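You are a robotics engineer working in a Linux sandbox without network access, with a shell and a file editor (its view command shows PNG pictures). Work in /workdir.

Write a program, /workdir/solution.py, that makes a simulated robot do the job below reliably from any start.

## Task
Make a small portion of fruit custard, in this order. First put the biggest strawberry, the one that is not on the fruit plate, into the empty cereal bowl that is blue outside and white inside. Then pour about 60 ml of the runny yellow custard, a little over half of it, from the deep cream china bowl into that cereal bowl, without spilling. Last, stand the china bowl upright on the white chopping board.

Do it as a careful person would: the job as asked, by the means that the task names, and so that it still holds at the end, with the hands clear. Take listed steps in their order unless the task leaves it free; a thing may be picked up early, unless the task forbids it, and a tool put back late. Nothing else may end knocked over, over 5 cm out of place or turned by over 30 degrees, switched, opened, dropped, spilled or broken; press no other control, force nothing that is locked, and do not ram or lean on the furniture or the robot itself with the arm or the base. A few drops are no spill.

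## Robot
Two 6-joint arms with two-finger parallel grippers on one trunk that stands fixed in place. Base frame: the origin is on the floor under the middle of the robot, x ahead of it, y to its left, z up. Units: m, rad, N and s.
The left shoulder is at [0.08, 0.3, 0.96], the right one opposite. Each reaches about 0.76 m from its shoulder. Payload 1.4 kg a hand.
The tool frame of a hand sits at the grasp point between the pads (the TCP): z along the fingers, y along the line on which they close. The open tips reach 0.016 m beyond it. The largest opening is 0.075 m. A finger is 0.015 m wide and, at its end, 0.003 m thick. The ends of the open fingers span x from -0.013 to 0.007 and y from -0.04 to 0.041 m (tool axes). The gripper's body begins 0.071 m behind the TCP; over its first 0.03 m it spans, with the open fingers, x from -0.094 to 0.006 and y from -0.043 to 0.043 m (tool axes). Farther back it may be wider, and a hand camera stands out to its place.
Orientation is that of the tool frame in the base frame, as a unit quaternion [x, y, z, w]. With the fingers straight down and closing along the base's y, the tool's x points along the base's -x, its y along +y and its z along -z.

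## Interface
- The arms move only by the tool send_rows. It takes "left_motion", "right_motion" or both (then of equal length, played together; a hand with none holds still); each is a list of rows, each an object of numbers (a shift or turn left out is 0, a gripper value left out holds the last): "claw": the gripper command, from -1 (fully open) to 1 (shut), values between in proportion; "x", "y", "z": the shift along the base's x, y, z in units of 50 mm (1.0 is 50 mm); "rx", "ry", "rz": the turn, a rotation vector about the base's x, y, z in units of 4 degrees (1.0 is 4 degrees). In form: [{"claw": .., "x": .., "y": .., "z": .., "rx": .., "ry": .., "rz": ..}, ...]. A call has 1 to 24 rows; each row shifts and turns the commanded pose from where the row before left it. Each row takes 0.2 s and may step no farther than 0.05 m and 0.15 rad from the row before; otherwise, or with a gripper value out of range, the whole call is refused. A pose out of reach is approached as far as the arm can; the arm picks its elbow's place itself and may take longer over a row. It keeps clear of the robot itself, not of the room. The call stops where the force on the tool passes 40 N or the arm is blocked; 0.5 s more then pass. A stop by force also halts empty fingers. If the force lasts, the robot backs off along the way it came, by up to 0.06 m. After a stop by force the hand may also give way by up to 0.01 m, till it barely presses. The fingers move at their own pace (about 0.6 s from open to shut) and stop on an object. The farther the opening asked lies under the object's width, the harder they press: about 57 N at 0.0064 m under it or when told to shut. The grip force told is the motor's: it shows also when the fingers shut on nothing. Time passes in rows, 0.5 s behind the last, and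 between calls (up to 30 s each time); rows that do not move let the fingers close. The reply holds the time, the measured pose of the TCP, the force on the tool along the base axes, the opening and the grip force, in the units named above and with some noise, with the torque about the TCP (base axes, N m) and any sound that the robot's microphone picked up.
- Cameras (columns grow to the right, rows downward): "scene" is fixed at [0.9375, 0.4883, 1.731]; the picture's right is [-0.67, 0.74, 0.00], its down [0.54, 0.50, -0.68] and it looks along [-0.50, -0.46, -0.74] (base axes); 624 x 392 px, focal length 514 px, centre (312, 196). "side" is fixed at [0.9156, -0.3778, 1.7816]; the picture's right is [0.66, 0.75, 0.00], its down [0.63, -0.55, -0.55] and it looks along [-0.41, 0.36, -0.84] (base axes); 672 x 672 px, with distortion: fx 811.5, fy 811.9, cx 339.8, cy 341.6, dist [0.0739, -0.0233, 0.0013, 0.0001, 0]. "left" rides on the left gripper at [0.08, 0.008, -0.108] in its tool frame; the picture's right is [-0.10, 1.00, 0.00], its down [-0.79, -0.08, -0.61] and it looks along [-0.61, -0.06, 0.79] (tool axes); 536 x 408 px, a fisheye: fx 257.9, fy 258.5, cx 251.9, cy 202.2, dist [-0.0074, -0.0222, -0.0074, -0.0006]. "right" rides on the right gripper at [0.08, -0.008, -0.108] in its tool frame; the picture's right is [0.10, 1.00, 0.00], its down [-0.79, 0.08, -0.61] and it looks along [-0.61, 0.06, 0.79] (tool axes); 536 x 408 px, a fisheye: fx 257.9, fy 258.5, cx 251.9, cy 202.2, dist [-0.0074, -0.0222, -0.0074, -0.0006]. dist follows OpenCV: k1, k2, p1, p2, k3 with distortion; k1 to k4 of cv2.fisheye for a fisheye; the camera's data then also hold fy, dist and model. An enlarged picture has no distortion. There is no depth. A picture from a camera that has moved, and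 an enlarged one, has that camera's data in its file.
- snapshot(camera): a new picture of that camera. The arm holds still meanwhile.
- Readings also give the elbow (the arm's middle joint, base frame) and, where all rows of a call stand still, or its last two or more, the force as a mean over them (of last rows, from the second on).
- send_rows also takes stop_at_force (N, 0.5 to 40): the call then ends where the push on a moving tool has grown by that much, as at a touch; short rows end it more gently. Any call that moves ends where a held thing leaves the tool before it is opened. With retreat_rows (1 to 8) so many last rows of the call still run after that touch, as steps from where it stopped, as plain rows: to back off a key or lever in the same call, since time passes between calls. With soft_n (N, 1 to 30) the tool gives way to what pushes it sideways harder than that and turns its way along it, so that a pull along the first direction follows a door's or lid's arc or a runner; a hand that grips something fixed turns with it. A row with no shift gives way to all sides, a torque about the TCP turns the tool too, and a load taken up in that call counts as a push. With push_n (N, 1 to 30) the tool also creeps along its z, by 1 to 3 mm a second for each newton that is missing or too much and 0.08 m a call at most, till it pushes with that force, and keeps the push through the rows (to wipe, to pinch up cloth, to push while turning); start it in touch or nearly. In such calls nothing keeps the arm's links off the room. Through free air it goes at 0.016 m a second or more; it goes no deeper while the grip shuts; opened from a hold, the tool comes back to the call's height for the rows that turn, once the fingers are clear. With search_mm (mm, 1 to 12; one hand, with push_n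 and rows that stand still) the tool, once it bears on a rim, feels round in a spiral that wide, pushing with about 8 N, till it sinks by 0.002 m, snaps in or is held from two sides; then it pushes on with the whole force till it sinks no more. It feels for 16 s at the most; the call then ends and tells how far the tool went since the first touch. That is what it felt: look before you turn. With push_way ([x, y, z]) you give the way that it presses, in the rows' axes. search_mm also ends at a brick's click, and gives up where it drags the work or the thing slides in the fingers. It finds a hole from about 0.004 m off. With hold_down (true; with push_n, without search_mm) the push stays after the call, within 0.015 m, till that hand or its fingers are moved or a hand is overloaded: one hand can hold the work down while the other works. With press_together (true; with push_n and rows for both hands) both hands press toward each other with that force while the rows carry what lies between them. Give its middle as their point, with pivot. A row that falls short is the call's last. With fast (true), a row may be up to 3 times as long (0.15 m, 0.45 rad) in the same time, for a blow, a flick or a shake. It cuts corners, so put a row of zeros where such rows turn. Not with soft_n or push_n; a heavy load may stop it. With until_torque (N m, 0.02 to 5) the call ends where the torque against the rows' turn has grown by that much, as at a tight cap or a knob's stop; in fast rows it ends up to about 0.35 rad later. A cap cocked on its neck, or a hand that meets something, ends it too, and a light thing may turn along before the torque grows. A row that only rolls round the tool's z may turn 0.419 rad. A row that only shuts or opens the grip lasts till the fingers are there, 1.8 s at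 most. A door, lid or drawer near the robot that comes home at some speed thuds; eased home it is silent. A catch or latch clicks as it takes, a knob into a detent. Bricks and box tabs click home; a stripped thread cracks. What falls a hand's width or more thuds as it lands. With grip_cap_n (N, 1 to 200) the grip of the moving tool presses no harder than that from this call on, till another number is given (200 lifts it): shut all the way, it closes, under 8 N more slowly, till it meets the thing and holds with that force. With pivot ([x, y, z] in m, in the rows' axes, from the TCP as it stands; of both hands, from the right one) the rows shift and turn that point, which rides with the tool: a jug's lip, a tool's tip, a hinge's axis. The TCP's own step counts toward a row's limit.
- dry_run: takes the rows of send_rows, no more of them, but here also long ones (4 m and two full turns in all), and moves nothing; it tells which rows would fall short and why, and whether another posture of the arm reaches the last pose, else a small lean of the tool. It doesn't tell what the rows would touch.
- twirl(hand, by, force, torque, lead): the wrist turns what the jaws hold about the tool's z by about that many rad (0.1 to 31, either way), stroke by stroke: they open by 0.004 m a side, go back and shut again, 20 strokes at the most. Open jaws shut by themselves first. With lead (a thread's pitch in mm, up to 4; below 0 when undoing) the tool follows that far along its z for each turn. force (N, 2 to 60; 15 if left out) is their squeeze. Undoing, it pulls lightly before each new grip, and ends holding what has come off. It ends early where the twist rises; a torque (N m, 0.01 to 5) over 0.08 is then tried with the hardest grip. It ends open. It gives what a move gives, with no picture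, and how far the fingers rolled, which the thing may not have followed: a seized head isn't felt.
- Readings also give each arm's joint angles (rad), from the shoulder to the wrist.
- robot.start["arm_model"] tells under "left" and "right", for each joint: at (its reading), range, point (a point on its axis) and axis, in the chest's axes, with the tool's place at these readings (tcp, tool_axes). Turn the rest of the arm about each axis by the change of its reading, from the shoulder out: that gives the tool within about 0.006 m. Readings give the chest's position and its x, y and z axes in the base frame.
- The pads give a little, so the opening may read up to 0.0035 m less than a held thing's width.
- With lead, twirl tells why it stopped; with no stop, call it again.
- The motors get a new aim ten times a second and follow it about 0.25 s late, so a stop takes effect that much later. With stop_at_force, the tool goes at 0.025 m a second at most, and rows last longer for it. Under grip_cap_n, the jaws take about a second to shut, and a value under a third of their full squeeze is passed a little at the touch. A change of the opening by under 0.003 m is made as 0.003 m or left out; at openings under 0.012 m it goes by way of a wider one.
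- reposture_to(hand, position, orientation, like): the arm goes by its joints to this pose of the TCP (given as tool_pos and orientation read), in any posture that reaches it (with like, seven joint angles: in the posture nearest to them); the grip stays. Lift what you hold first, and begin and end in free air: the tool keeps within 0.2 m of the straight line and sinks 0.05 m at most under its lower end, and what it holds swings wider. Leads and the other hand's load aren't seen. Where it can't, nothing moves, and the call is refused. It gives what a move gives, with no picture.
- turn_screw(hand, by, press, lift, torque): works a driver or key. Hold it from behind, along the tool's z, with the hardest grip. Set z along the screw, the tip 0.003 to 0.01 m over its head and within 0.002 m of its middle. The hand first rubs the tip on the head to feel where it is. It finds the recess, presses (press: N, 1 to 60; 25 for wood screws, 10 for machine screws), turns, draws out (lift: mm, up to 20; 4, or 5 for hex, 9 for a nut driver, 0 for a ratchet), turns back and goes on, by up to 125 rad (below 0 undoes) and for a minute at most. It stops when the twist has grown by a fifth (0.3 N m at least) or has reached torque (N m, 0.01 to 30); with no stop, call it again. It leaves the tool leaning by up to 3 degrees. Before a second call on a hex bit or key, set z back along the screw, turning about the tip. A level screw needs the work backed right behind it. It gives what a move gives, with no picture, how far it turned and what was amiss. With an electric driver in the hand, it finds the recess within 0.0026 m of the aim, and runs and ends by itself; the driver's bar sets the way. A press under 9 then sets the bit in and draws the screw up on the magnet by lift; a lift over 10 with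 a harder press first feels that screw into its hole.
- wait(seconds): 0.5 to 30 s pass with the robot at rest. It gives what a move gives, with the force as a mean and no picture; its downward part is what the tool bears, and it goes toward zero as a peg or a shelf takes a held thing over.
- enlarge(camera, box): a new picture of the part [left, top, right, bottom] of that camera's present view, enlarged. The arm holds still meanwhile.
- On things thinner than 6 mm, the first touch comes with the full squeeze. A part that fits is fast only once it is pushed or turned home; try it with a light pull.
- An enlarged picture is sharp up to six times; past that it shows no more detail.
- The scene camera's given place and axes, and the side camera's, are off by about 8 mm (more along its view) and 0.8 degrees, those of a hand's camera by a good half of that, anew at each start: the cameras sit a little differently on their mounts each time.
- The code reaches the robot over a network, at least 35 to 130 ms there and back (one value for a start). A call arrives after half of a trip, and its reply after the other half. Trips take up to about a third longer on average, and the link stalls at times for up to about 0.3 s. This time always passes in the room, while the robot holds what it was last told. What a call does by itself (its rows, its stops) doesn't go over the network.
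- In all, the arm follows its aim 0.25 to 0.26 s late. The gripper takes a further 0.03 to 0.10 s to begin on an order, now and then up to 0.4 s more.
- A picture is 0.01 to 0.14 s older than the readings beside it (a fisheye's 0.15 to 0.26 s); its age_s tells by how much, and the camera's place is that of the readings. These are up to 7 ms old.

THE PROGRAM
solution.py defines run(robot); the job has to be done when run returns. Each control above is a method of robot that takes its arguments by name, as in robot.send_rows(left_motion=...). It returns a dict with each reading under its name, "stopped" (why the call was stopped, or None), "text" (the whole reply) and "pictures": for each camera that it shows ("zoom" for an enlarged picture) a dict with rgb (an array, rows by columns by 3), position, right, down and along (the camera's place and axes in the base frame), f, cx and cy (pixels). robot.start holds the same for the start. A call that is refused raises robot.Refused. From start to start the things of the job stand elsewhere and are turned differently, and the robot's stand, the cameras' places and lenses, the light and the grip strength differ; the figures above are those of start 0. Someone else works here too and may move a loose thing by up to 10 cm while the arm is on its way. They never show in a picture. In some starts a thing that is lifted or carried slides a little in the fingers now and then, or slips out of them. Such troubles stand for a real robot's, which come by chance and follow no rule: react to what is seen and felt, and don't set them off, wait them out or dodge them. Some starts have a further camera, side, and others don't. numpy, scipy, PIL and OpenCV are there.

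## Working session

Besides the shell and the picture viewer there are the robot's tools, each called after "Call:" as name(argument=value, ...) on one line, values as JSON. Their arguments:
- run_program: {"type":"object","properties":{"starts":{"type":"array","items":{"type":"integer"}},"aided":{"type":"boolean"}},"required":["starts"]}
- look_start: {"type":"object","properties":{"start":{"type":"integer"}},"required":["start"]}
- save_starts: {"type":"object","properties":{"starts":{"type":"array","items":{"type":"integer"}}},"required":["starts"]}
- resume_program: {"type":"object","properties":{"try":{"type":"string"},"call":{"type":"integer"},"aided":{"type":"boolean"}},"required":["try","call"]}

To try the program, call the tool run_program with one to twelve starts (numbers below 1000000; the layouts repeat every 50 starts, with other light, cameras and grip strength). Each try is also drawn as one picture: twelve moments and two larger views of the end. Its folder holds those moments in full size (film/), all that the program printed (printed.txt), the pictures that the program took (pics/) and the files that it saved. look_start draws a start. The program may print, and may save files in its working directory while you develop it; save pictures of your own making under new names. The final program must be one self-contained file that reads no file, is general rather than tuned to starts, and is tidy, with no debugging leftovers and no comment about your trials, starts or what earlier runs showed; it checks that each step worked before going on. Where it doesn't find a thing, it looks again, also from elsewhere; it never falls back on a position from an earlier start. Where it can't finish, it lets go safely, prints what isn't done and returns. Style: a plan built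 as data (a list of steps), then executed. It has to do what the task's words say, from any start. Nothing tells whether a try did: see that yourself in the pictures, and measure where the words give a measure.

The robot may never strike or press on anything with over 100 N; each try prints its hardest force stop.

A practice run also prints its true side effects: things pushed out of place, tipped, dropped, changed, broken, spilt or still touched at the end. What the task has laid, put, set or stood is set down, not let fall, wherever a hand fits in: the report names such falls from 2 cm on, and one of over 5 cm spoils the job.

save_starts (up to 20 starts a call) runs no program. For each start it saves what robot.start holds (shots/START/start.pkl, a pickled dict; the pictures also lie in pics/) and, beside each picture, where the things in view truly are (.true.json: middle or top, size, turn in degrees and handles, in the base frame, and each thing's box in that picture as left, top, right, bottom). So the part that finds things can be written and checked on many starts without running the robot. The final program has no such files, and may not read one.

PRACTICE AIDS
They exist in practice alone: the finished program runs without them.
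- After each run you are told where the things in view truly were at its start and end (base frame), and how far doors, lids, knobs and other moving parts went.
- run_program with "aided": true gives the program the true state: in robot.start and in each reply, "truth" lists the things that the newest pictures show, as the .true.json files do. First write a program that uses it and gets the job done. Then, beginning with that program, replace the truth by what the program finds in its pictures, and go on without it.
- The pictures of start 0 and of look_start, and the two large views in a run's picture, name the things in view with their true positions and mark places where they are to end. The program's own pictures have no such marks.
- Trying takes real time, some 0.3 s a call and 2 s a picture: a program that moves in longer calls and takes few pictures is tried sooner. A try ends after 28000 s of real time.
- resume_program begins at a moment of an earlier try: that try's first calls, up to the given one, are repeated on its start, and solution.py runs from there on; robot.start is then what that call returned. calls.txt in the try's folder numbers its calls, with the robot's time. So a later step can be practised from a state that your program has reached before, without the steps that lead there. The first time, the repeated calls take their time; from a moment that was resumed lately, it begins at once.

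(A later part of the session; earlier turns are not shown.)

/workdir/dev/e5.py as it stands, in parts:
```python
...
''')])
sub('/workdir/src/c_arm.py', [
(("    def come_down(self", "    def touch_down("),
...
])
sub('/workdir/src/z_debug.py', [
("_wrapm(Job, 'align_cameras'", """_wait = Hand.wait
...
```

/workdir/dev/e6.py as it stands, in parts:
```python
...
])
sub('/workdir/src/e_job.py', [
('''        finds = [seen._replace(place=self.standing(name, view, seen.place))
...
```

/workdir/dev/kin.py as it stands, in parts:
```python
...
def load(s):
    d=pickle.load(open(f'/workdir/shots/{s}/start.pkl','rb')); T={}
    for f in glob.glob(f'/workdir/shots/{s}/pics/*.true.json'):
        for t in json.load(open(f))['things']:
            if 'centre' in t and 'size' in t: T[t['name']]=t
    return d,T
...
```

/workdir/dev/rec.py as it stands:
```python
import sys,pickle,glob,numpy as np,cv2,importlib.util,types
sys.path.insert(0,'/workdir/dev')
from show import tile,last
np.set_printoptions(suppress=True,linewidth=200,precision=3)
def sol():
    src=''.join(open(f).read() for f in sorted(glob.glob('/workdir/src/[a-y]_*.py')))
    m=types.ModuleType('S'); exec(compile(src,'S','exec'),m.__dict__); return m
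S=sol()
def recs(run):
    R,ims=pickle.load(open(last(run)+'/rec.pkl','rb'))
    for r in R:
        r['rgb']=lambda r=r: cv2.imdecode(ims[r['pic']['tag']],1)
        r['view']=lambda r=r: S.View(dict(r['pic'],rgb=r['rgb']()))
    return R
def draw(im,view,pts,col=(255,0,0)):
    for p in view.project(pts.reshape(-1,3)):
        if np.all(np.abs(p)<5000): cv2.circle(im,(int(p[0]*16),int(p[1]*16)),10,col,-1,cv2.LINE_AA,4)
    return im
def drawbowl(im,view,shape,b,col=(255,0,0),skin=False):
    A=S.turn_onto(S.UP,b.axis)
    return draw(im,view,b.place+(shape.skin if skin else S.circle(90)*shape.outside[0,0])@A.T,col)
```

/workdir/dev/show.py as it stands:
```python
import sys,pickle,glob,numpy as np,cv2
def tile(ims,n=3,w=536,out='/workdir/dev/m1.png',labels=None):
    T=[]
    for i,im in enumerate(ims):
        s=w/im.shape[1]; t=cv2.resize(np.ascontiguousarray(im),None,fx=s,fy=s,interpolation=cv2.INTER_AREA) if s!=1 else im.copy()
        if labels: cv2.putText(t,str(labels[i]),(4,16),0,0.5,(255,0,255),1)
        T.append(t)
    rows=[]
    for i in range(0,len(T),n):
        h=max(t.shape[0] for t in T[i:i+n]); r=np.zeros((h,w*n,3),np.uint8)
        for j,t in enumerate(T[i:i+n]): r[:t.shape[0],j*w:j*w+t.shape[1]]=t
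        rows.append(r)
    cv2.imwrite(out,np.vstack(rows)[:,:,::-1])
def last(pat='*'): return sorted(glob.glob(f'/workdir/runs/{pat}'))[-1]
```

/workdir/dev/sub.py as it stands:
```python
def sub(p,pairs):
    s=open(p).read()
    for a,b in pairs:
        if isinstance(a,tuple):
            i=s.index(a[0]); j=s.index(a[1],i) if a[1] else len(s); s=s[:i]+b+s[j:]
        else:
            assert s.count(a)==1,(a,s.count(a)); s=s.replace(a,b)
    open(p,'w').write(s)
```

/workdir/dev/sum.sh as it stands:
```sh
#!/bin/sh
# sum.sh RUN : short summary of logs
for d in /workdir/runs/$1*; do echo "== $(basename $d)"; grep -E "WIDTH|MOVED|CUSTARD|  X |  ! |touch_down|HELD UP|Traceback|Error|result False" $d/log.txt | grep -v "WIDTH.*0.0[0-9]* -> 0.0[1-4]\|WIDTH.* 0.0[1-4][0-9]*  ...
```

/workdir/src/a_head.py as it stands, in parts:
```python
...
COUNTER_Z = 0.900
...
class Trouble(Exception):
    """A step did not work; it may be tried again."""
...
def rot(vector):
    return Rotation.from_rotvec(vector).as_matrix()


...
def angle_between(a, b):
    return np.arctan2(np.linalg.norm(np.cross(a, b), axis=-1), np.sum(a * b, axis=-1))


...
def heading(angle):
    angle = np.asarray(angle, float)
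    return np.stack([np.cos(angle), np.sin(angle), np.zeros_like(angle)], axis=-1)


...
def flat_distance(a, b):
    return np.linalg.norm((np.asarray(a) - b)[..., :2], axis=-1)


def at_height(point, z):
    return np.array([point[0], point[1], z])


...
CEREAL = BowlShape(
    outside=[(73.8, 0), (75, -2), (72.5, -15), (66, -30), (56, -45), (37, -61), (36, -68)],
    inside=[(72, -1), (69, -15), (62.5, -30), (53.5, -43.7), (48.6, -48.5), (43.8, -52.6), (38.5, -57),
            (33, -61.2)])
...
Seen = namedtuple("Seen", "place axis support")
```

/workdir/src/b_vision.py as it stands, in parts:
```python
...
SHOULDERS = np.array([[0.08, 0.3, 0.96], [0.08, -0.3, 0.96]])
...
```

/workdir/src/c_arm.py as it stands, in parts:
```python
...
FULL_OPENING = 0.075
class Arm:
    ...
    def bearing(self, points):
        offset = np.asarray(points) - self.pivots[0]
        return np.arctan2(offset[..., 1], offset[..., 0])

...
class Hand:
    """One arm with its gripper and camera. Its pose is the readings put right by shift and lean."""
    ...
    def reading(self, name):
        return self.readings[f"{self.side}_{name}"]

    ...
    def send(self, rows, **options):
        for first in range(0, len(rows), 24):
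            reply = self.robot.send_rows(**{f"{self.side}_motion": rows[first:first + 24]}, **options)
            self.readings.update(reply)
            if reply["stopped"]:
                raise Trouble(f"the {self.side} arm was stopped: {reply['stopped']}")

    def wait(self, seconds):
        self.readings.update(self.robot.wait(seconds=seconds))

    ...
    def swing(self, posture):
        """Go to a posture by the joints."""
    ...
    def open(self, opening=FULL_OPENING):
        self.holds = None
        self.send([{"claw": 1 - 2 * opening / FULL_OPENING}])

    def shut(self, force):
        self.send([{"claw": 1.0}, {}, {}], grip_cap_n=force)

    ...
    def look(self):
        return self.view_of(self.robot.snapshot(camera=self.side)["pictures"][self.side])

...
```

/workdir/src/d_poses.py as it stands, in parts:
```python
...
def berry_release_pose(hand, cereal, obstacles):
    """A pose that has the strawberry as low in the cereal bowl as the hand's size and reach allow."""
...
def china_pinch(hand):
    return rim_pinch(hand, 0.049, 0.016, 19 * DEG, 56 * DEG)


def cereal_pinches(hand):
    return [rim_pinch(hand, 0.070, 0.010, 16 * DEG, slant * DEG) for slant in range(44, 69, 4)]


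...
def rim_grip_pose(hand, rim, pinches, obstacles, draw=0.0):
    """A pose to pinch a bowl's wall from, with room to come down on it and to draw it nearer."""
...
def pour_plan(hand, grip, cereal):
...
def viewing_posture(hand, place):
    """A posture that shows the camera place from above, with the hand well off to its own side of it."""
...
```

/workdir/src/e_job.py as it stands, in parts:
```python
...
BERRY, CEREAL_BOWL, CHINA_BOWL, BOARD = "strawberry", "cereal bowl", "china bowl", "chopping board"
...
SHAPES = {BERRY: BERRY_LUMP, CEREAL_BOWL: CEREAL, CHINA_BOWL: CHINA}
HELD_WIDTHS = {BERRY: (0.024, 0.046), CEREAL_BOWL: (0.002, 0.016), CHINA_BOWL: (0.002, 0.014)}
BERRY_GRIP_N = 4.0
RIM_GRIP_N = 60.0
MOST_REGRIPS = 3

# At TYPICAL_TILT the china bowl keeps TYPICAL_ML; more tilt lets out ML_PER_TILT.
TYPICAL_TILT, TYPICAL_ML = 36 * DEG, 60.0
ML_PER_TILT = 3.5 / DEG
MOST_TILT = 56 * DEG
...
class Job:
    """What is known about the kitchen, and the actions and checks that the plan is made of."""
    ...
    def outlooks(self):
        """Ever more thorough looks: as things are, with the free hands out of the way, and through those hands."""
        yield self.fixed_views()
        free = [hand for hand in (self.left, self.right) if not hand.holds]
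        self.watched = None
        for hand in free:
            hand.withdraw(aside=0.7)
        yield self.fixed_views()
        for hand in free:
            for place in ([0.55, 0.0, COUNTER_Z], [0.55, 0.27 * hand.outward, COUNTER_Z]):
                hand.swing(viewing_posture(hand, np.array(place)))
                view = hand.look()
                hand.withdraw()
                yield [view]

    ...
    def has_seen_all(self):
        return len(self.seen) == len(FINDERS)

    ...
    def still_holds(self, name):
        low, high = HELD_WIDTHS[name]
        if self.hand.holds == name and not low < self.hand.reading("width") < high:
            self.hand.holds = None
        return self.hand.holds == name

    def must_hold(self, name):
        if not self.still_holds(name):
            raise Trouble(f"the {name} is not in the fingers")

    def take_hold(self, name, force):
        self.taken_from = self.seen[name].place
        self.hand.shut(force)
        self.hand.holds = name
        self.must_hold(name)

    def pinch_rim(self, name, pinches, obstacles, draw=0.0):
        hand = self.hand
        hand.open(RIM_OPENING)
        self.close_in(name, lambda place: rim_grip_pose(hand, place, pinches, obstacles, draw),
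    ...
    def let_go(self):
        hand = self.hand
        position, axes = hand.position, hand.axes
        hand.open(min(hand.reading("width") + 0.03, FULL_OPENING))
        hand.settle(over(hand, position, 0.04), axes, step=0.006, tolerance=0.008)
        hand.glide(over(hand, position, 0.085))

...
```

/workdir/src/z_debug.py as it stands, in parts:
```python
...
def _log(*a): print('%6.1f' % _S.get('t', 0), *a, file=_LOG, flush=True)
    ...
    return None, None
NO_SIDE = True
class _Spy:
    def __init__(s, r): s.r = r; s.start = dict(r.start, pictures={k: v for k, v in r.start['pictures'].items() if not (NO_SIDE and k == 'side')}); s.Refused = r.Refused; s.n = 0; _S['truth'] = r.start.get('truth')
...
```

```bash
cd /workdir/dev; python - <<'E'
from sub import sub
sub('/workdir/src/c_arm.py',[
("""            if reply["stopped"]:
                raise""","""            if reply["stopped"]:
                self.wait(1.5)
                raise"""),
("""    def shut(self, force):""","""    def release(self):
        self.open(min(self.reading("width") + 0.03, FULL_OPENING))

    def shut(self, force):"""),
])
sub('/workdir/src/e_job.py',[
("HELD_WIDTHS = {BERRY: (0.024, 0.046), CEREAL_BOWL: (0.002, 0.016), CHINA_BOWL: (0.002, 0.014)}\n",
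 "GOOD_WIDTHS = {BERRY: (0.024, 0.046), CEREAL_BOWL: (0.002, 0.016), CHINA_BOWL: (0.004, 0.014)}\nEMPTY_WIDTH = 0.002\n"),
("""        low, high = HELD_WIDTHS[name]
        if self.hand.holds == name and not low < self.hand.reading("width") < high:
            self.hand.holds = None
""","""        if self.hand.holds == name and self.hand.reading("width") < EMPTY_WIDTH:
            self.hand.release()
"""),
("""        self.hand.holds = name
        self.must_hold(name)
""","""        self.hand.holds = name
        low, high = GOOD_WIDTHS[name]
        if not low < self.hand.reading("width") < high:
            self.let_go()
            raise Trouble(f"the fingers get no good hold of the {name}")
"""),
("""        hand.open(min(hand.reading("width") + 0.03, FULL_OPENING))
""","""        hand.release()
"""),
])
sub('/workdir/src/z_debug.py',[("NO_SIDE = True\n","""import os, re
_m = re.search(r'start(\\d+)', os.getcwd()); _N = int(_m.group(1)) if _m else -1; _log('cwd', os.getcwd())
NO_SIDE = 3000 <= _N < 5000; BLIND = 4000 <= _N < 5000
_fv = Job.fixed_views
Job.fixed_views = lambda s: [] if BLIND and not s.has_seen_all() else _fv(s)
""")])
E
cd ..; sh dev/build.sh dev
```

```text
1588 solution.py
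```

Call:
run_program(starts=[4006,4129,4237,3009,3111,3224], aided=true)

```text
start 4006: the program ran to its end; ended at 297 s after 223 calls; force stops 0; side effects: none; picture: runs/028_start4006/film.png
truly, at the start (base frame, m): big strawberry middle [0.463, 0.025, 0.918], turned 98.0 degrees; cereal bowl middle [0.662, -0.04, 0.934], turned -101.0 degrees; deep china bowl middle [0.581, -0.257, 0.926], turned 147.0 degrees; chopping board top [0.553, 0.35, 0.912], turned -178.0 degrees; chopping board middle [0.553, 0.35, 0.906], turned -178.0 degrees; top counter drawer middle [0.682, -0.2, 0.771], slid to 0.0 (shut 0.0, open 0.475); spoon middle [0.732, -0.265, 0.909], turned 85.0 degrees; second counter drawer middle [0.682, -0.2, 0.629], slid to 0.0 (shut 0.0, open 0.475); baking cupboard door middle [0.484, 0.413, 0.506], turned to 0.0 degrees (shut 0.0, open 108.0)
truly, at the end (base frame, m): big strawberry middle [0.653, -0.048, 0.92], turned 149.0 degrees; cereal bowl middle [0.662, -0.04, 0.934], turned -101.0 degrees; deep china bowl middle [0.521, 0.326, 0.938], turned -149.0 degrees; chopping board top [0.553, 0.35, 0.912], turned -178.0 degrees; chopping board middle [0.553, 0.35, 0.906], turned -178.0 degrees; spoon middle [0.732, -0.265, 0.909], turned 85.0 degrees; top counter drawer middle [0.682, -0.2, 0.771], slid to 0.0 (shut 0.0, open 0.475)
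truly, parts that move: top counter drawer slides from 0 (shut) to 475 (open) mm: 0 at the start, 0 to 0 on the way, 0 at the end; second counter drawer slides from 0 (shut) to 475 (open) mm: 0 at the start, 0 to 0 on the way, 0 at the end; baking cupboard door turns from 0 (shut) to 108 (open) degrees: 0 at the start, 0 to 0 on the way, 0 at the end; kitchen scale tare button slides from 0 (shut) to 2 (open) mm: -0 at the start, -0 to -0 on the way, -0 at the end
Done, with about 60 ml of custard poured.

start 4129: the program ran to its end; ended at 81 s after 32 calls; force stops 0; side effects: none; picture: runs/028_start4129/film.png
truly, at the start (base frame, m): big strawberry middle [0.395, -0.104, 0.918], turned -110.0 degrees; cereal bowl middle [0.516, -0.039, 0.934], turned -89.0 degrees; deep china bowl middle [0.419, -0.219, 0.926], turned 116.0 degrees; chopping board top [0.455, 0.225, 0.912], turned -105.0 degrees; chopping board middle [0.455, 0.225, 0.906], turned -105.0 degrees; top counter drawer middle [0.582, -0.2, 0.771], slid to 0.0 (shut 0.0, open 0.475); kitchen scale tare button middle [0.658, 0.339, 0.919], slid to -0.0 (shut 0.0, open 0.002); spoon middle [0.632, -0.265, 0.909], turned 85.0 degrees; baking cupboard door middle [0.384, 0.413, 0.506], turned to 0.0 degrees (shut 0.0, open 108.0); whisk middle [0.675, -0.53, 0.927], turned 86.0 degrees; second counter drawer middle [0.582, -0.2, 0.629], slid to 0.0 (shut 0.0, open 0.475); kitchen scale middle [0.74, 0.4, 0.909], turned -86.0 degrees
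truly, at the end (base frame, m): big strawberry middle [0.395, -0.104, 0.918], turned -110.0 degrees; cereal bowl middle [0.516, -0.039, 0.934], turned -89.0 degrees; deep china bowl middle [0.419, -0.219, 0.926], turned 116.0 degrees; chopping board top [0.455, 0.225, 0.912], turned -105.0 degrees; chopping board middle [0.455, 0.225, 0.906], turned -105.0 degrees; kitchen scale tare button middle [0.658, 0.339, 0.919], slid to -0.0 (shut 0.0, open 0.002); spoon middle [0.632, -0.265, 0.909], turned 85.0 degrees
truly, parts that move: top counter drawer slides from 0 (shut) to 475 (open) mm: 0 at the start, 0 to 0 on the way, 0 at the end; kitchen scale tare button slides from 0 (shut) to 2 (open) mm: -0 at the start, -0 to -0 on the way, -0 at the end; baking cupboard door turns from 0 (shut) to 108 (open) degrees: 0 at the start, 0 to 0 on the way, 0 at the end; second counter drawer slides from 0 (shut) to 475 (open) mm: 0 at the start, 0 to 0 on the way, 0 at the end
Trouble while trying to find the things: the china bowl is nowhere to be seen.
Trouble while trying to find the things: the china bowl is nowhere to be seen.
Not done: find the things.
Not done: put the strawberry into the cereal bowl.
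Not done: pour 60 ml of custard into the cereal bowl.
Not done: stand the china bowl on the chopping board.

start 4237: the program ran to its end; ended at 252 s after 175 calls; force stops 0; side effects: none; picture: runs/028_start4237/film.png
truly, at the start (base frame, m): big strawberry middle [0.496, 0.068, 0.918], turned 42.0 degrees; cereal bowl middle [0.601, -0.057, 0.934], turned -2.0 degrees; deep china bowl middle [0.454, -0.266, 0.926], turned -61.0 degrees; chopping board top [0.512, 0.349, 0.912], turned 90.0 degrees; chopping board middle [0.512, 0.349, 0.906], turned 90.0 degrees; top counter drawer middle [0.632, -0.25, 0.771], slid to 0.0 (shut 0.0, open 0.475); spoon middle [0.682, -0.315, 0.909], turned 85.0 degrees; kitchen scale tare button middle [0.708, 0.289, 0.919], slid to -0.0 (shut 0.0, open 0.002); baking cupboard door middle [0.434, 0.363, 0.506], turned to 0.0 degrees (shut 0.0, open 108.0); second counter drawer middle [0.632, -0.25, 0.629], slid to 0.0 (shut 0.0, open 0.475)
truly, at the end (base frame, m): big strawberry middle [0.614, -0.051, 0.926], turned 25.0 degrees; cereal bowl middle [0.601, -0.057, 0.934], turned -2.0 degrees; deep china bowl middle [0.491, 0.299, 0.938], turned 3.0 degrees; chopping board top [0.512, 0.349, 0.912], turned 90.0 degrees; chopping board middle [0.512, 0.349, 0.906], turned 90.0 degrees; spoon middle [0.682, -0.315, 0.909], turned 85.0 degrees; top counter drawer middle [0.632, -0.25, 0.771], slid to 0.0 (shut 0.0, open 0.475); kitchen scale tare button middle [0.708, 0.289, 0.919], slid to -0.0 (shut 0.0, open 0.002)
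truly, parts that move: top counter drawer slides from 0 (shut) to 475 (open) mm: 0 at the start, 0 to 0 on the way, 0 at the end; kitchen scale tare button slides from 0 (shut) to 2 (open) mm: -0 at the start, -0 to -0 on the way, -0 at the end; baking cupboard door turns from 0 (shut) to 108 (open) degrees: 0 at the start, 0 to 0 on the way, 0 at the end; second counter drawer slides from 0 (shut) to 475 (open) mm: 0 at the start, 0 to 0 on the way, 0 at the end
Done, with about 64 ml of custard poured.

start 3009: the program ran to its end; ended at 296 s after 221 calls; force stops 0; side effects: none; picture: runs/028_start3009/film.png
truly, at the start (base frame, m): big strawberry middle [0.514, -0.128, 0.918], turned 7.0 degrees; cereal bowl middle [0.691, -0.077, 0.934], turned 180.0 degrees; deep china bowl middle [0.625, -0.37, 0.926], turned -96.0 degrees; chopping board top [0.607, 0.276, 0.912], turned -89.0 degrees; chopping board middle [0.607, 0.276, 0.906], turned -89.0 degrees; top counter drawer middle [0.682, -0.3, 0.771], slid to 0.0 (shut 0.0, open 0.475); spoon middle [0.732, -0.365, 0.909], turned 85.0 degrees; kitchen scale tare button middle [0.758, 0.239, 0.919], slid to -0.0 (shut 0.0, open 0.002); second counter drawer middle [0.682, -0.3, 0.629], slid to 0.0 (shut 0.0, open 0.475); baking cupboard door middle [0.484, 0.313, 0.506], turned to 0.0 degrees (shut 0.0, open 108.0); glass sugar bowl middle [0.82, -0.238, 0.926], turned -90.0 degrees; kitchen scale middle [0.84, 0.3, 0.909], turned -86.0 degrees
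truly, at the end (base frame, m): big strawberry middle [0.695, -0.076, 0.927], turned -4.0 degrees; cereal bowl middle [0.677, -0.079, 0.934], turned 178.0 degrees; deep china bowl middle [0.598, 0.219, 0.938], turned -44.0 degrees; chopping board top [0.607, 0.276, 0.912], turned -89.0 degrees; chopping board middle [0.607, 0.276, 0.906], turned -89.0 degrees; spoon middle [0.732, -0.365, 0.909], turned 85.0 degrees; top counter drawer middle [0.682, -0.3, 0.771], slid to 0.0 (shut 0.0, open 0.475); kitchen scale tare button middle [0.758, 0.239, 0.919], slid to -0.0 (shut 0.0, open 0.002)
truly, parts that move: top counter drawer slides from 0 (shut) to 475 (open) mm: 0 at the start, 0 to 0 on the way, 0 at the end; kitchen scale tare button slides from 0 (shut) to 2 (open) mm: -0 at the start, -0 to -0 on the way, -0 at the end; second counter drawer slides from 0 (shut) to 475 (open) mm: 0 at the start, 0 to 0 on the way, 0 at the end; baking cupboard door turns from 0 (shut) to 108 (open) degrees: 0 at the start, 0 to 0 on the way, 0 at the end
Done, with about 58 ml of custard poured.

start 3111: the program ran to its end; ended at 315 s after 233 calls; force stops 0; side effects: none; picture: runs/028_start3111/film.png
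truly, at the start (base frame, m): big strawberry middle [0.463, 0.007, 0.918], turned -122.0 degrees; cereal bowl middle [0.724, 0.017, 0.934], turned 79.0 degrees; deep china bowl middle [0.613, -0.214, 0.926], turned -54.0 degrees; chopping board top [0.583, 0.285, 0.912], turned 99.0 degrees; chopping board middle [0.583, 0.285, 0.906], turned 99.0 degrees; top counter drawer middle [0.682, -0.2, 0.771], slid to 0.0 (shut 0.0, open 0.475); spoon middle [0.732, -0.265, 0.909], turned 85.0 degrees; second counter drawer middle [0.682, -0.2, 0.629], slid to 0.0 (shut 0.0, open 0.475); baking cupboard door middle [0.484, 0.413, 0.506], turned to 0.0 degrees (shut 0.0, open 108.0)
truly, at the end (base frame, m): big strawberry middle [0.704, -0.007, 0.926], turned -148.0 degrees; cereal bowl middle [0.686, 0.003, 0.934], turned 84.0 degrees; deep china bowl middle [0.56, 0.18, 0.938], turned -31.0 degrees; chopping board top [0.583, 0.285, 0.912], turned 99.0 degrees; chopping board middle [0.583, 0.285, 0.906], turned 99.0 degrees; spoon middle [0.732, -0.265, 0.909], turned 85.0 degrees; kitchen scale tare button middle [0.758, 0.339, 0.919], slid to -0.0 (shut 0.0, open 0.002); top counter drawer middle [0.682, -0.2, 0.771], slid to 0.0 (shut 0.0, open 0.475)
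truly, parts that move: top counter drawer slides from 0 (shut) to 475 (open) mm: 0 at the start, 0 to 0 on the way, 0 at the end; second counter drawer slides from 0 (shut) to 475 (open) mm: 0 at the start, 0 to 0 on the way, 0 at the end; baking cupboard door turns from 0 (shut) to 108 (open) degrees: 0 at the start, 0 to 0 on the way, 0 at the end; kitchen scale tare button slides from 0 (shut) to 2 (open) mm: -0 at the start, -0 to -0 on the way, -0 at the end
Done, with about 57 ml of custard poured.

start 3224: the program ran to its end; ended at 244 s after 194 calls; force stops 0; side effects: none; picture: runs/028_start3224/film.png
truly, at the start (base frame, m): big strawberry middle [0.442, -0.148, 0.918], turned -83.0 degrees; cereal bowl middle [0.574, -0.057, 0.934], turned -22.0 degrees; deep china bowl middle [0.504, -0.251, 0.926], turned -86.0 degrees; chopping board top [0.499, 0.29, 0.912], turned -112.0 degrees; chopping board middle [0.499, 0.29, 0.906], turned -112.0 degrees; top counter drawer middle [0.632, -0.25, 0.771], slid to 0.0 (shut 0.0, open 0.475); spoon middle [0.682, -0.315, 0.909], turned 85.0 degrees; kitchen scale tare button middle [0.708, 0.289, 0.919], slid to -0.0 (shut 0.0, open 0.002); baking cupboard door middle [0.434, 0.363, 0.506], turned to 0.0 degrees (shut 0.0, open 108.0); second counter drawer middle [0.632, -0.25, 0.629], slid to 0.0 (shut 0.0, open 0.475)
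truly, at the end (base frame, m): big strawberry middle [0.663, -0.083, 0.927], turned -83.0 degrees; cereal bowl middle [0.645, -0.098, 0.934], turned -23.0 degrees; deep china bowl middle [0.475, 0.232, 0.938], turned -40.0 degrees; chopping board top [0.499, 0.29, 0.912], turned -112.0 degrees; chopping board middle [0.499, 0.29, 0.906], turned -112.0 degrees; spoon middle [0.682, -0.315, 0.909], turned 85.0 degrees; top counter drawer middle [0.632, -0.25, 0.771], slid to 0.0 (shut 0.0, open 0.475); kitchen scale tare button middle [0.708, 0.289, 0.919], slid to -0.0 (shut 0.0, open 0.002)
truly, parts that move: top counter drawer slides from 0 (shut) to 475 (open) mm: 0 at the start, 0 to 0 on the way, 0 at the end; kitchen scale tare button slides from 0 (shut) to 2 (open) mm: -0 at the start, -0 to -0 on the way, -0 at the end; baking cupboard door turns from 0 (shut) to 108 (open) degrees: 0 at the start, 0 to 0 on the way, 0 at the end; second counter drawer slides from 0 (shut) to 475 (open) mm: 0 at the start, 0 to 0 on the way, 0 at the end
Trouble while trying to pour 60 ml of custard into the cereal bowl: the china bowl has slid too far in the fingers.
Done, with about 56 ml of custard poured.
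```

```bash
cd /workdir/dev; sh sum.sh 028 110 | grep -v "MOVED big\|MOVED china"; cat > t51.py <<'E'
from rec import *
from kin import load
ims=[];lab=[]
for run in ('028_start4129','028_start4237'):
  T=load(int(run[-4:])%50)[1]
  seen=set()
  for r in recs(run):
    tag=r['pic']['tag']
    if tag in seen or len(seen)>=(4 if '4129' in run else 2): continue
    seen.add(tag); v=r['view'](); im=r['rgb']().copy()
    drawbowl(im,v,S.CHINA,S.Seen(S.at_height(T['deep china bowl']['centre'],S.CHINA_Z),S.UP,0),(0,255,0))
    print(tag,v.position,[None if (f:=F(v)) is None else round(f.support,2) for F in (S.find_board,S.find_berry,S.find_cereal,S.find_china)])
    ims.append(im); lab.append(run+tag)
tile(ims,3,labels=lab)
E
python t51.py
```

```text
== 028_start3009
 27.4 MOVED cereal bowl [-11.0 -5.0 0.0] call 24 send_rows hand [0.6384, -0.1417, 0.9501]
 29.4 MOVED cereal bowl [2.0 3.0 -3.0] call 26 send_rows hand [0.6347, -0.1429, 0.9517]
 126.0 gauge CUSTARD 107.3 POURED 0.0
 137.3 WIDTH call 105 send_rows 0.0073 -> 0.007 [0.679, -0.1733, 1.0473]
 152.1 gauge CUSTARD 72.6 POURED 34.7
 187.7 gauge CUSTARD 49.3 POURED 58.0
 231.2 touch_down z-h 19 19 15 12 6 -0 -2 -3 -2 TRUE china [597.0 58.0 926.0] tilt 2
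 284.6 touch_down z-h 20 16 11 6 0 -0 -0 -0 TRUE china [596.0 220.0 939.0] tilt 5
== 028_start3111
 51.5 MOVED cereal bowl [-6.0 -1.0 2.0] call 33 send_rows hand [0.718, -0.0569, 0.9544]
 54.2 MOVED cereal bowl [-33.0 -15.0 0.0] call 34 send_rows hand [0.6845, -0.0721, 0.9542]
 149.1 gauge CUSTARD 109.7 POURED 0.0
 182.6 WIDTH call 133 wait 0.0074 -> 0.0071 [0.673, -0.1246, 1.0246]
 184.9 gauge CUSTARD 61.5 POURED 48.3
 194.6 gauge CUSTARD 61.8 POURED 48.0
 227.9 gauge CUSTARD 56.7 POURED 53.0
 261.0 gauge CUSTARD 53.1 POURED 56.6
 280.9 touch_down z-h 17 15 2 1 0 0 TRUE china [559.0 179.0 938.0] tilt 2
== 028_start3224
 8.8 MOVED cereal bowl [71.0 -41.0 0.0] call 7 send_rows hand [0.4441, -0.1426, 0.9566]
 90.7 WIDTH call 60 send_rows 0.0066 -> 0.006 [0.6571, -0.2051, 1.0412]
 98.7 gauge CUSTARD 106.5 POURED 0.0
 108.0 WIDTH call 79 send_rows 0.0056 -> 0.0052 [0.653, -0.2025, 1.0536]
 114.1 gauge CUSTARD 102.0 POURED 4.5
 129.8 touch_down z-h 22 20 15 11 6 1 -4 -6 -6 -5 TRUE china [511.0 -253.0 926.0] tilt 2
 169.6 gauge CUSTARD 107.3 POURED -0.9
 202.2 gauge CUSTARD 50.1 POURED 56.4
 228.7 touch_down z-h 14 15 9 5 4 4 4 TRUE china [474.0 232.0 938.0] tilt 1
== 028_start4006
 118.0 gauge CUSTARD 106.4 POURED 0.0
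 133.5 WIDTH call 89 wait 0.0072 -> 0.0068 [0.6735, -0.1324, 1.0498]
 149.2 gauge CUSTARD 56.3 POURED 50.1
 182.1 gauge CUSTARD 51.3 POURED 55.1
 213.2 gauge CUSTARD 46.2 POURED 60.2
 236.6 touch_down z-h 18 18 14 10 6 1 -3 -4 -4 -4 TRUE china [562.0 101.0 926.0] tilt 2
 248.1 WIDTH call 184 send_rows 0.0368 -> 0.0 [0.2759, 0.3011, 1.0296]
 263.3 WIDTH call 198 send_rows 0.0072 -> 0.0068 [0.5571, 0.1506, 0.9409]
 286.8 touch_down z-h 21 16 11 6 1 -0 -0 0 TRUE china [518.0 327.0 940.0] tilt 7
== 028_start4129
 78.8 STEP result False
== 028_start4237
 135.7 gauge CUSTARD 102.8 POURED 0.0
 169.8 gauge CUSTARD 39.1 POURED 63.7
 192.7 touch_down z-h 15 13 3 2 1 2 TRUE china [468.0 247.0 939.0] tilt 3
 241.2 touch_down z-h 19 14 9 4 -0 -1 -1 -1 TRUE china [488.0 300.0 940.0] tilt 6
006_left [0.429 0.124 1.198] [None, 1.0, np.float64(1.0), None]
009_left [0.435 0.376 1.196] [np.float32(0.87), None, None, None]
012_right [ 0.419 -0.132  1.177] [None, 1.0, np.float64(0.83), None]
015_right [ 0.427 -0.388  1.198] [None, None, None, None]
006_left [0.408 0.104 1.192] [None, 1.0, np.float64(1.0), None]
009_left [0.448 0.398 1.201] [np.float32(0.72), 1.0, None, None]
```

View /workdir/dev/m1.png

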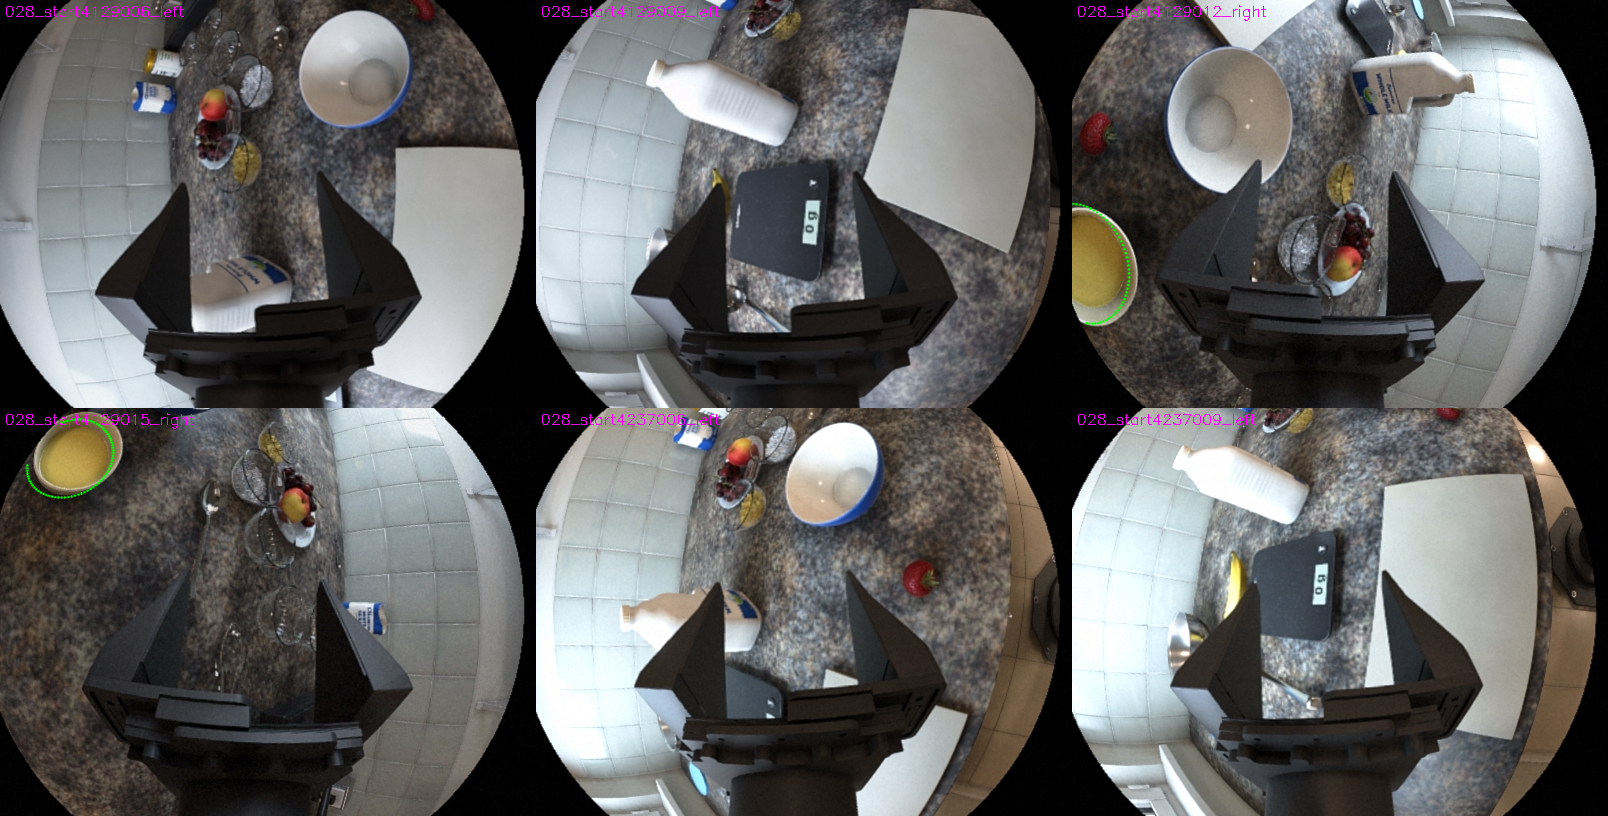

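```bash
cd /workdir/dev; python - <<'E'
from sub import sub
sub('/workdir/src/e_job.py',[
("""            for place in ([0.55, 0.0, COUNTER_Z], [0.55, 0.27 * hand.outward, COUNTER_Z]):
                hand.swing(viewing_posture(hand, np.array(place)))
""","""            for ahead, aside in SEARCH_PLACES:
                hand.swing(viewing_posture(hand, np.array([ahead, aside * hand.outward, COUNTER_Z])))
"""),
("MOST_REGRIPS = 3\n","MOST_REGRIPS = 3\n\n# Where a hand looks for what the fixed cameras do not show: ahead, and to its own side.\nSEARCH_PLACES = [(0.55, 0.0), (0.55, 0.27), (0.42, 0.15)]\n"),
])
E
cat > t52.py <<'E'
from rec import *
from kin import load
from multiprocessing import Pool
class R:
    def __init__(s,d): s.start=d
d,T=load(11); B=S.bowl_obstacle
def one(a):
    R_,lean=a
    h=S.Hand(R(d),'right',dict(d)); h.lean=S.rot(np.array(lean)*S.DEG)
    cer=S.at_height(S.SHOULDERS[1]+R_*S.heading(0.46),S.CEREAL_Z); chi=np.array([0.6,-0.22,S.CHINA_Z]); berry=np.array([0.46,0,S.BERRY_Z]); g=S.china_pinch(h)
    o='R %.3f lean %s '%(R_,lean)
    try:
        S.rim_grip_pose(h,cer,S.cereal_pinches(h),[B(S.BERRY_LUMP,berry),B(S.CHINA,chi)],S.MOST_DRAW); o+='DRAW '
        cer=cer-S.MOST_DRAW*S.heading(h.arm.bearing(cer))
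    except S.Trouble: o+='NODRAW '
    try: p,A=S.berry_release_pose(h,cer,[B(S.CEREAL,cer),B(S.CHINA,chi)]); o+='fall %2.0f '%(1000*((p+A[:,2]*S.BERRY_AHEAD)[2]-cer[2]-S.CEREAL.floor-S.BERRY_RADIUS))
    except S.Trouble: o+='NORELEASE '
    try: p=S.pour_plan(h,g,cer); o+='lipoff %2.0f'%(1000*S.flat_distance(p.target,cer))
    except S.Trouble: o+='NOPOUR'
    return o
if __name__=='__main__':
    for o in Pool(2).map(one,[(r,l) for r in (0.70,0.72,0.73,0.74,0.75,0.76) for l in ((0,0,0),(0,4,0),(0,-4,0))]): print(o)
E
python t52.py
```

```text
R 0.700 lean (0, 0, 0) DRAW fall 15 lipoff 12
R 0.700 lean (0, 4, 0) DRAW fall 15 lipoff 12
R 0.700 lean (0, -4, 0) DRAW fall 29 lipoff 14
R 0.720 lean (0, 0, 0) DRAW fall 29 lipoff 19
R 0.720 lean (0, 4, 0) DRAW fall 22 lipoff 12
R 0.720 lean (0, -4, 0) NODRAW NORELEASE NOPOUR
R 0.730 lean (0, 0, 0) NODRAW NORELEASE NOPOUR
R 0.730 lean (0, 4, 0) DRAW fall 29 lipoff 14
R 0.730 lean (0, -4, 0) NODRAW NORELEASE NOPOUR
R 0.740 lean (0, 0, 0) NODRAW NORELEASE NOPOUR
R 0.740 lean (0, 4, 0) NODRAW NORELEASE NOPOUR
R 0.740 lean (0, -4, 0) NODRAW NORELEASE NOPOUR
R 0.750 lean (0, 0, 0) NODRAW NORELEASE NOPOUR
R 0.750 lean (0, 4, 0) NODRAW NORELEASE NOPOUR
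R 0.750 lean (0, -4, 0) NODRAW NORELEASE NOPOUR
R 0.760 lean (0, 0, 0) NODRAW NORELEASE NOPOUR
R 0.760 lean (0, 4, 0) NODRAW NORELEASE NOPOUR
R 0.760 lean (0, -4, 0) NODRAW NORELEASE NOPOUR
```

```bash
cd /workdir/dev; cat > t53.py <<'E'
from rec import *
from kin import load
from multiprocessing import Pool
class R:
    def __init__(s,d): s.start=d
d,T=load(11); B=S.bowl_obstacle
def one(a):
    lean,low=a
    h=S.Hand(R(d),'right',dict(d)); h.lean=S.rot(np.array(lean)*S.DEG); h.arm.low[2]=low
    chi=np.array([0.6,-0.22,S.CHINA_Z]); berry=np.array([0.46,0,S.BERRY_Z]); g=S.china_pinch(h)
    def draw(cer): p,A=S.rim_grip_pose(h,cer,S.cereal_pinches(h),[B(S.BERRY_LUMP,berry),B(S.CHINA,chi)],S.MOST_DRAW); return 'pitch %.0f'%(S.angle_between(A[:,2],-S.UP)/S.DEG)
    def rel(cer): p,A=S.berry_release_pose(h,cer,[B(S.CEREAL,cer),B(S.CHINA,chi)]); return 'fall %2.0f '%(1000*((p+A[:,2]*S.BERRY_AHEAD)[2]-cer[2]-S.CEREAL.floor-S.BERRY_RADIUS))
    def pour(cer): p=S.pour_plan(h,g,cer); return 'lipoff %2.0f'%(1000*S.flat_distance(p.target,cer))
    o='lean %s low %.2f'%(lean,low)
    for f in (draw,rel,pour):
        lo,hi,t=0.66,0.78,''
        for _ in range(5):
            m=(lo+hi)/2
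            try: t=f(S.at_height(S.SHOULDERS[1]+m*S.heading(0.46),S.CEREAL_Z)); lo=m
            except S.Trouble: hi=m
        o+=' | %s %.3f %s'%(f.__name__,lo,t)
    return o
if __name__=='__main__':
    print(d['arm_model']['right']['range'])
    for o in Pool(2).map(one,[(l,low) for low in (0.42,0.25) for l in ((0,0,0),(0,4,0),(0,-4,0))]): print(o)
E
python t53.py; grep -h "stretched" ../runs/0[12]*/log.txt | cut -c1-200 | head; grep -h "settle" ../runs/02[1-8]*/log.txt | grep -o "elbow 0.[0-5][0-9]" | sort | uniq -c; grep -h "level_by.*right" ../runs/02[5-8]*/log.txt | sed 's/.*lean \[//;s/\].*//' | awk '{print $2}' | sort -n | awk '{a[NR]=$1} END{print a[1],a[int(NR*.1)],a[int(NR*.5)],a[int(NR*.9)],a[NR]}'
```

```text
[[-2.58309, 3.01942], [-1.53589, 2.05949], [0.0, 0.0], [0.03491, 3.05433], [-1.53589, 1.53589], [0.03491, 3.10669], [-2.05949, 2.05949]]
lean (0, 0, 0) low 0.42 | draw 0.724 pitch 65 | rel 0.709 fall 36  | pour 0.720 lipoff 42
lean (0, 4, 0) low 0.42 | draw 0.735 pitch 65 | rel 0.720 fall 36  | pour 0.731 lipoff 41
lean (0, -4, 0) low 0.42 | draw 0.712 pitch 65 | rel 0.694 fall 36  | pour 0.705 lipoff 42
lean (0, 0, 0) low 0.25 | draw 0.728 pitch 65 | rel 0.709 fall 36  | pour 0.720 lipoff 41
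lean (0, 4, 0) low 0.25 | draw 0.739 pitch 65 | rel 0.724 fall 36  | pour 0.735 lipoff 42
lean (0, -4, 0) low 0.25 | draw 0.716 pitch 65 | rel 0.698 fall 36  | pour 0.709 lipoff 42
  58.5    ! call 41 None ['right hand out of reach, approached as far as the arm can: row 3 (row 3: the arm is stretched; short by 0.02 m and 0.0 rad)']
  47.7    ! call 43 None ['right hand out of reach, approached as far as the arm can: row 3 (row 3: the arm is stretched; short by 0.009 m and 0.0 rad)']
      1 elbow 0.37
      1 elbow 0.51
      3 elbow 0.53
      1 elbow 0.55
      1 elbow 0.58
-8.9 -3.2 0. 3.3 6.5
```

```bash
cd /workdir && ls && wc -l src/*.py solution.py
```

```text
dev
pics
runs
shots
solution.py
src
start0
   136 src/a_head.py
   339 src/b_vision.py
   239 src/c_arm.py
   205 src/d_poses.py
   565 src/e_job.py
   107 src/z_debug.py
  1588 solution.py
  3179 total
```

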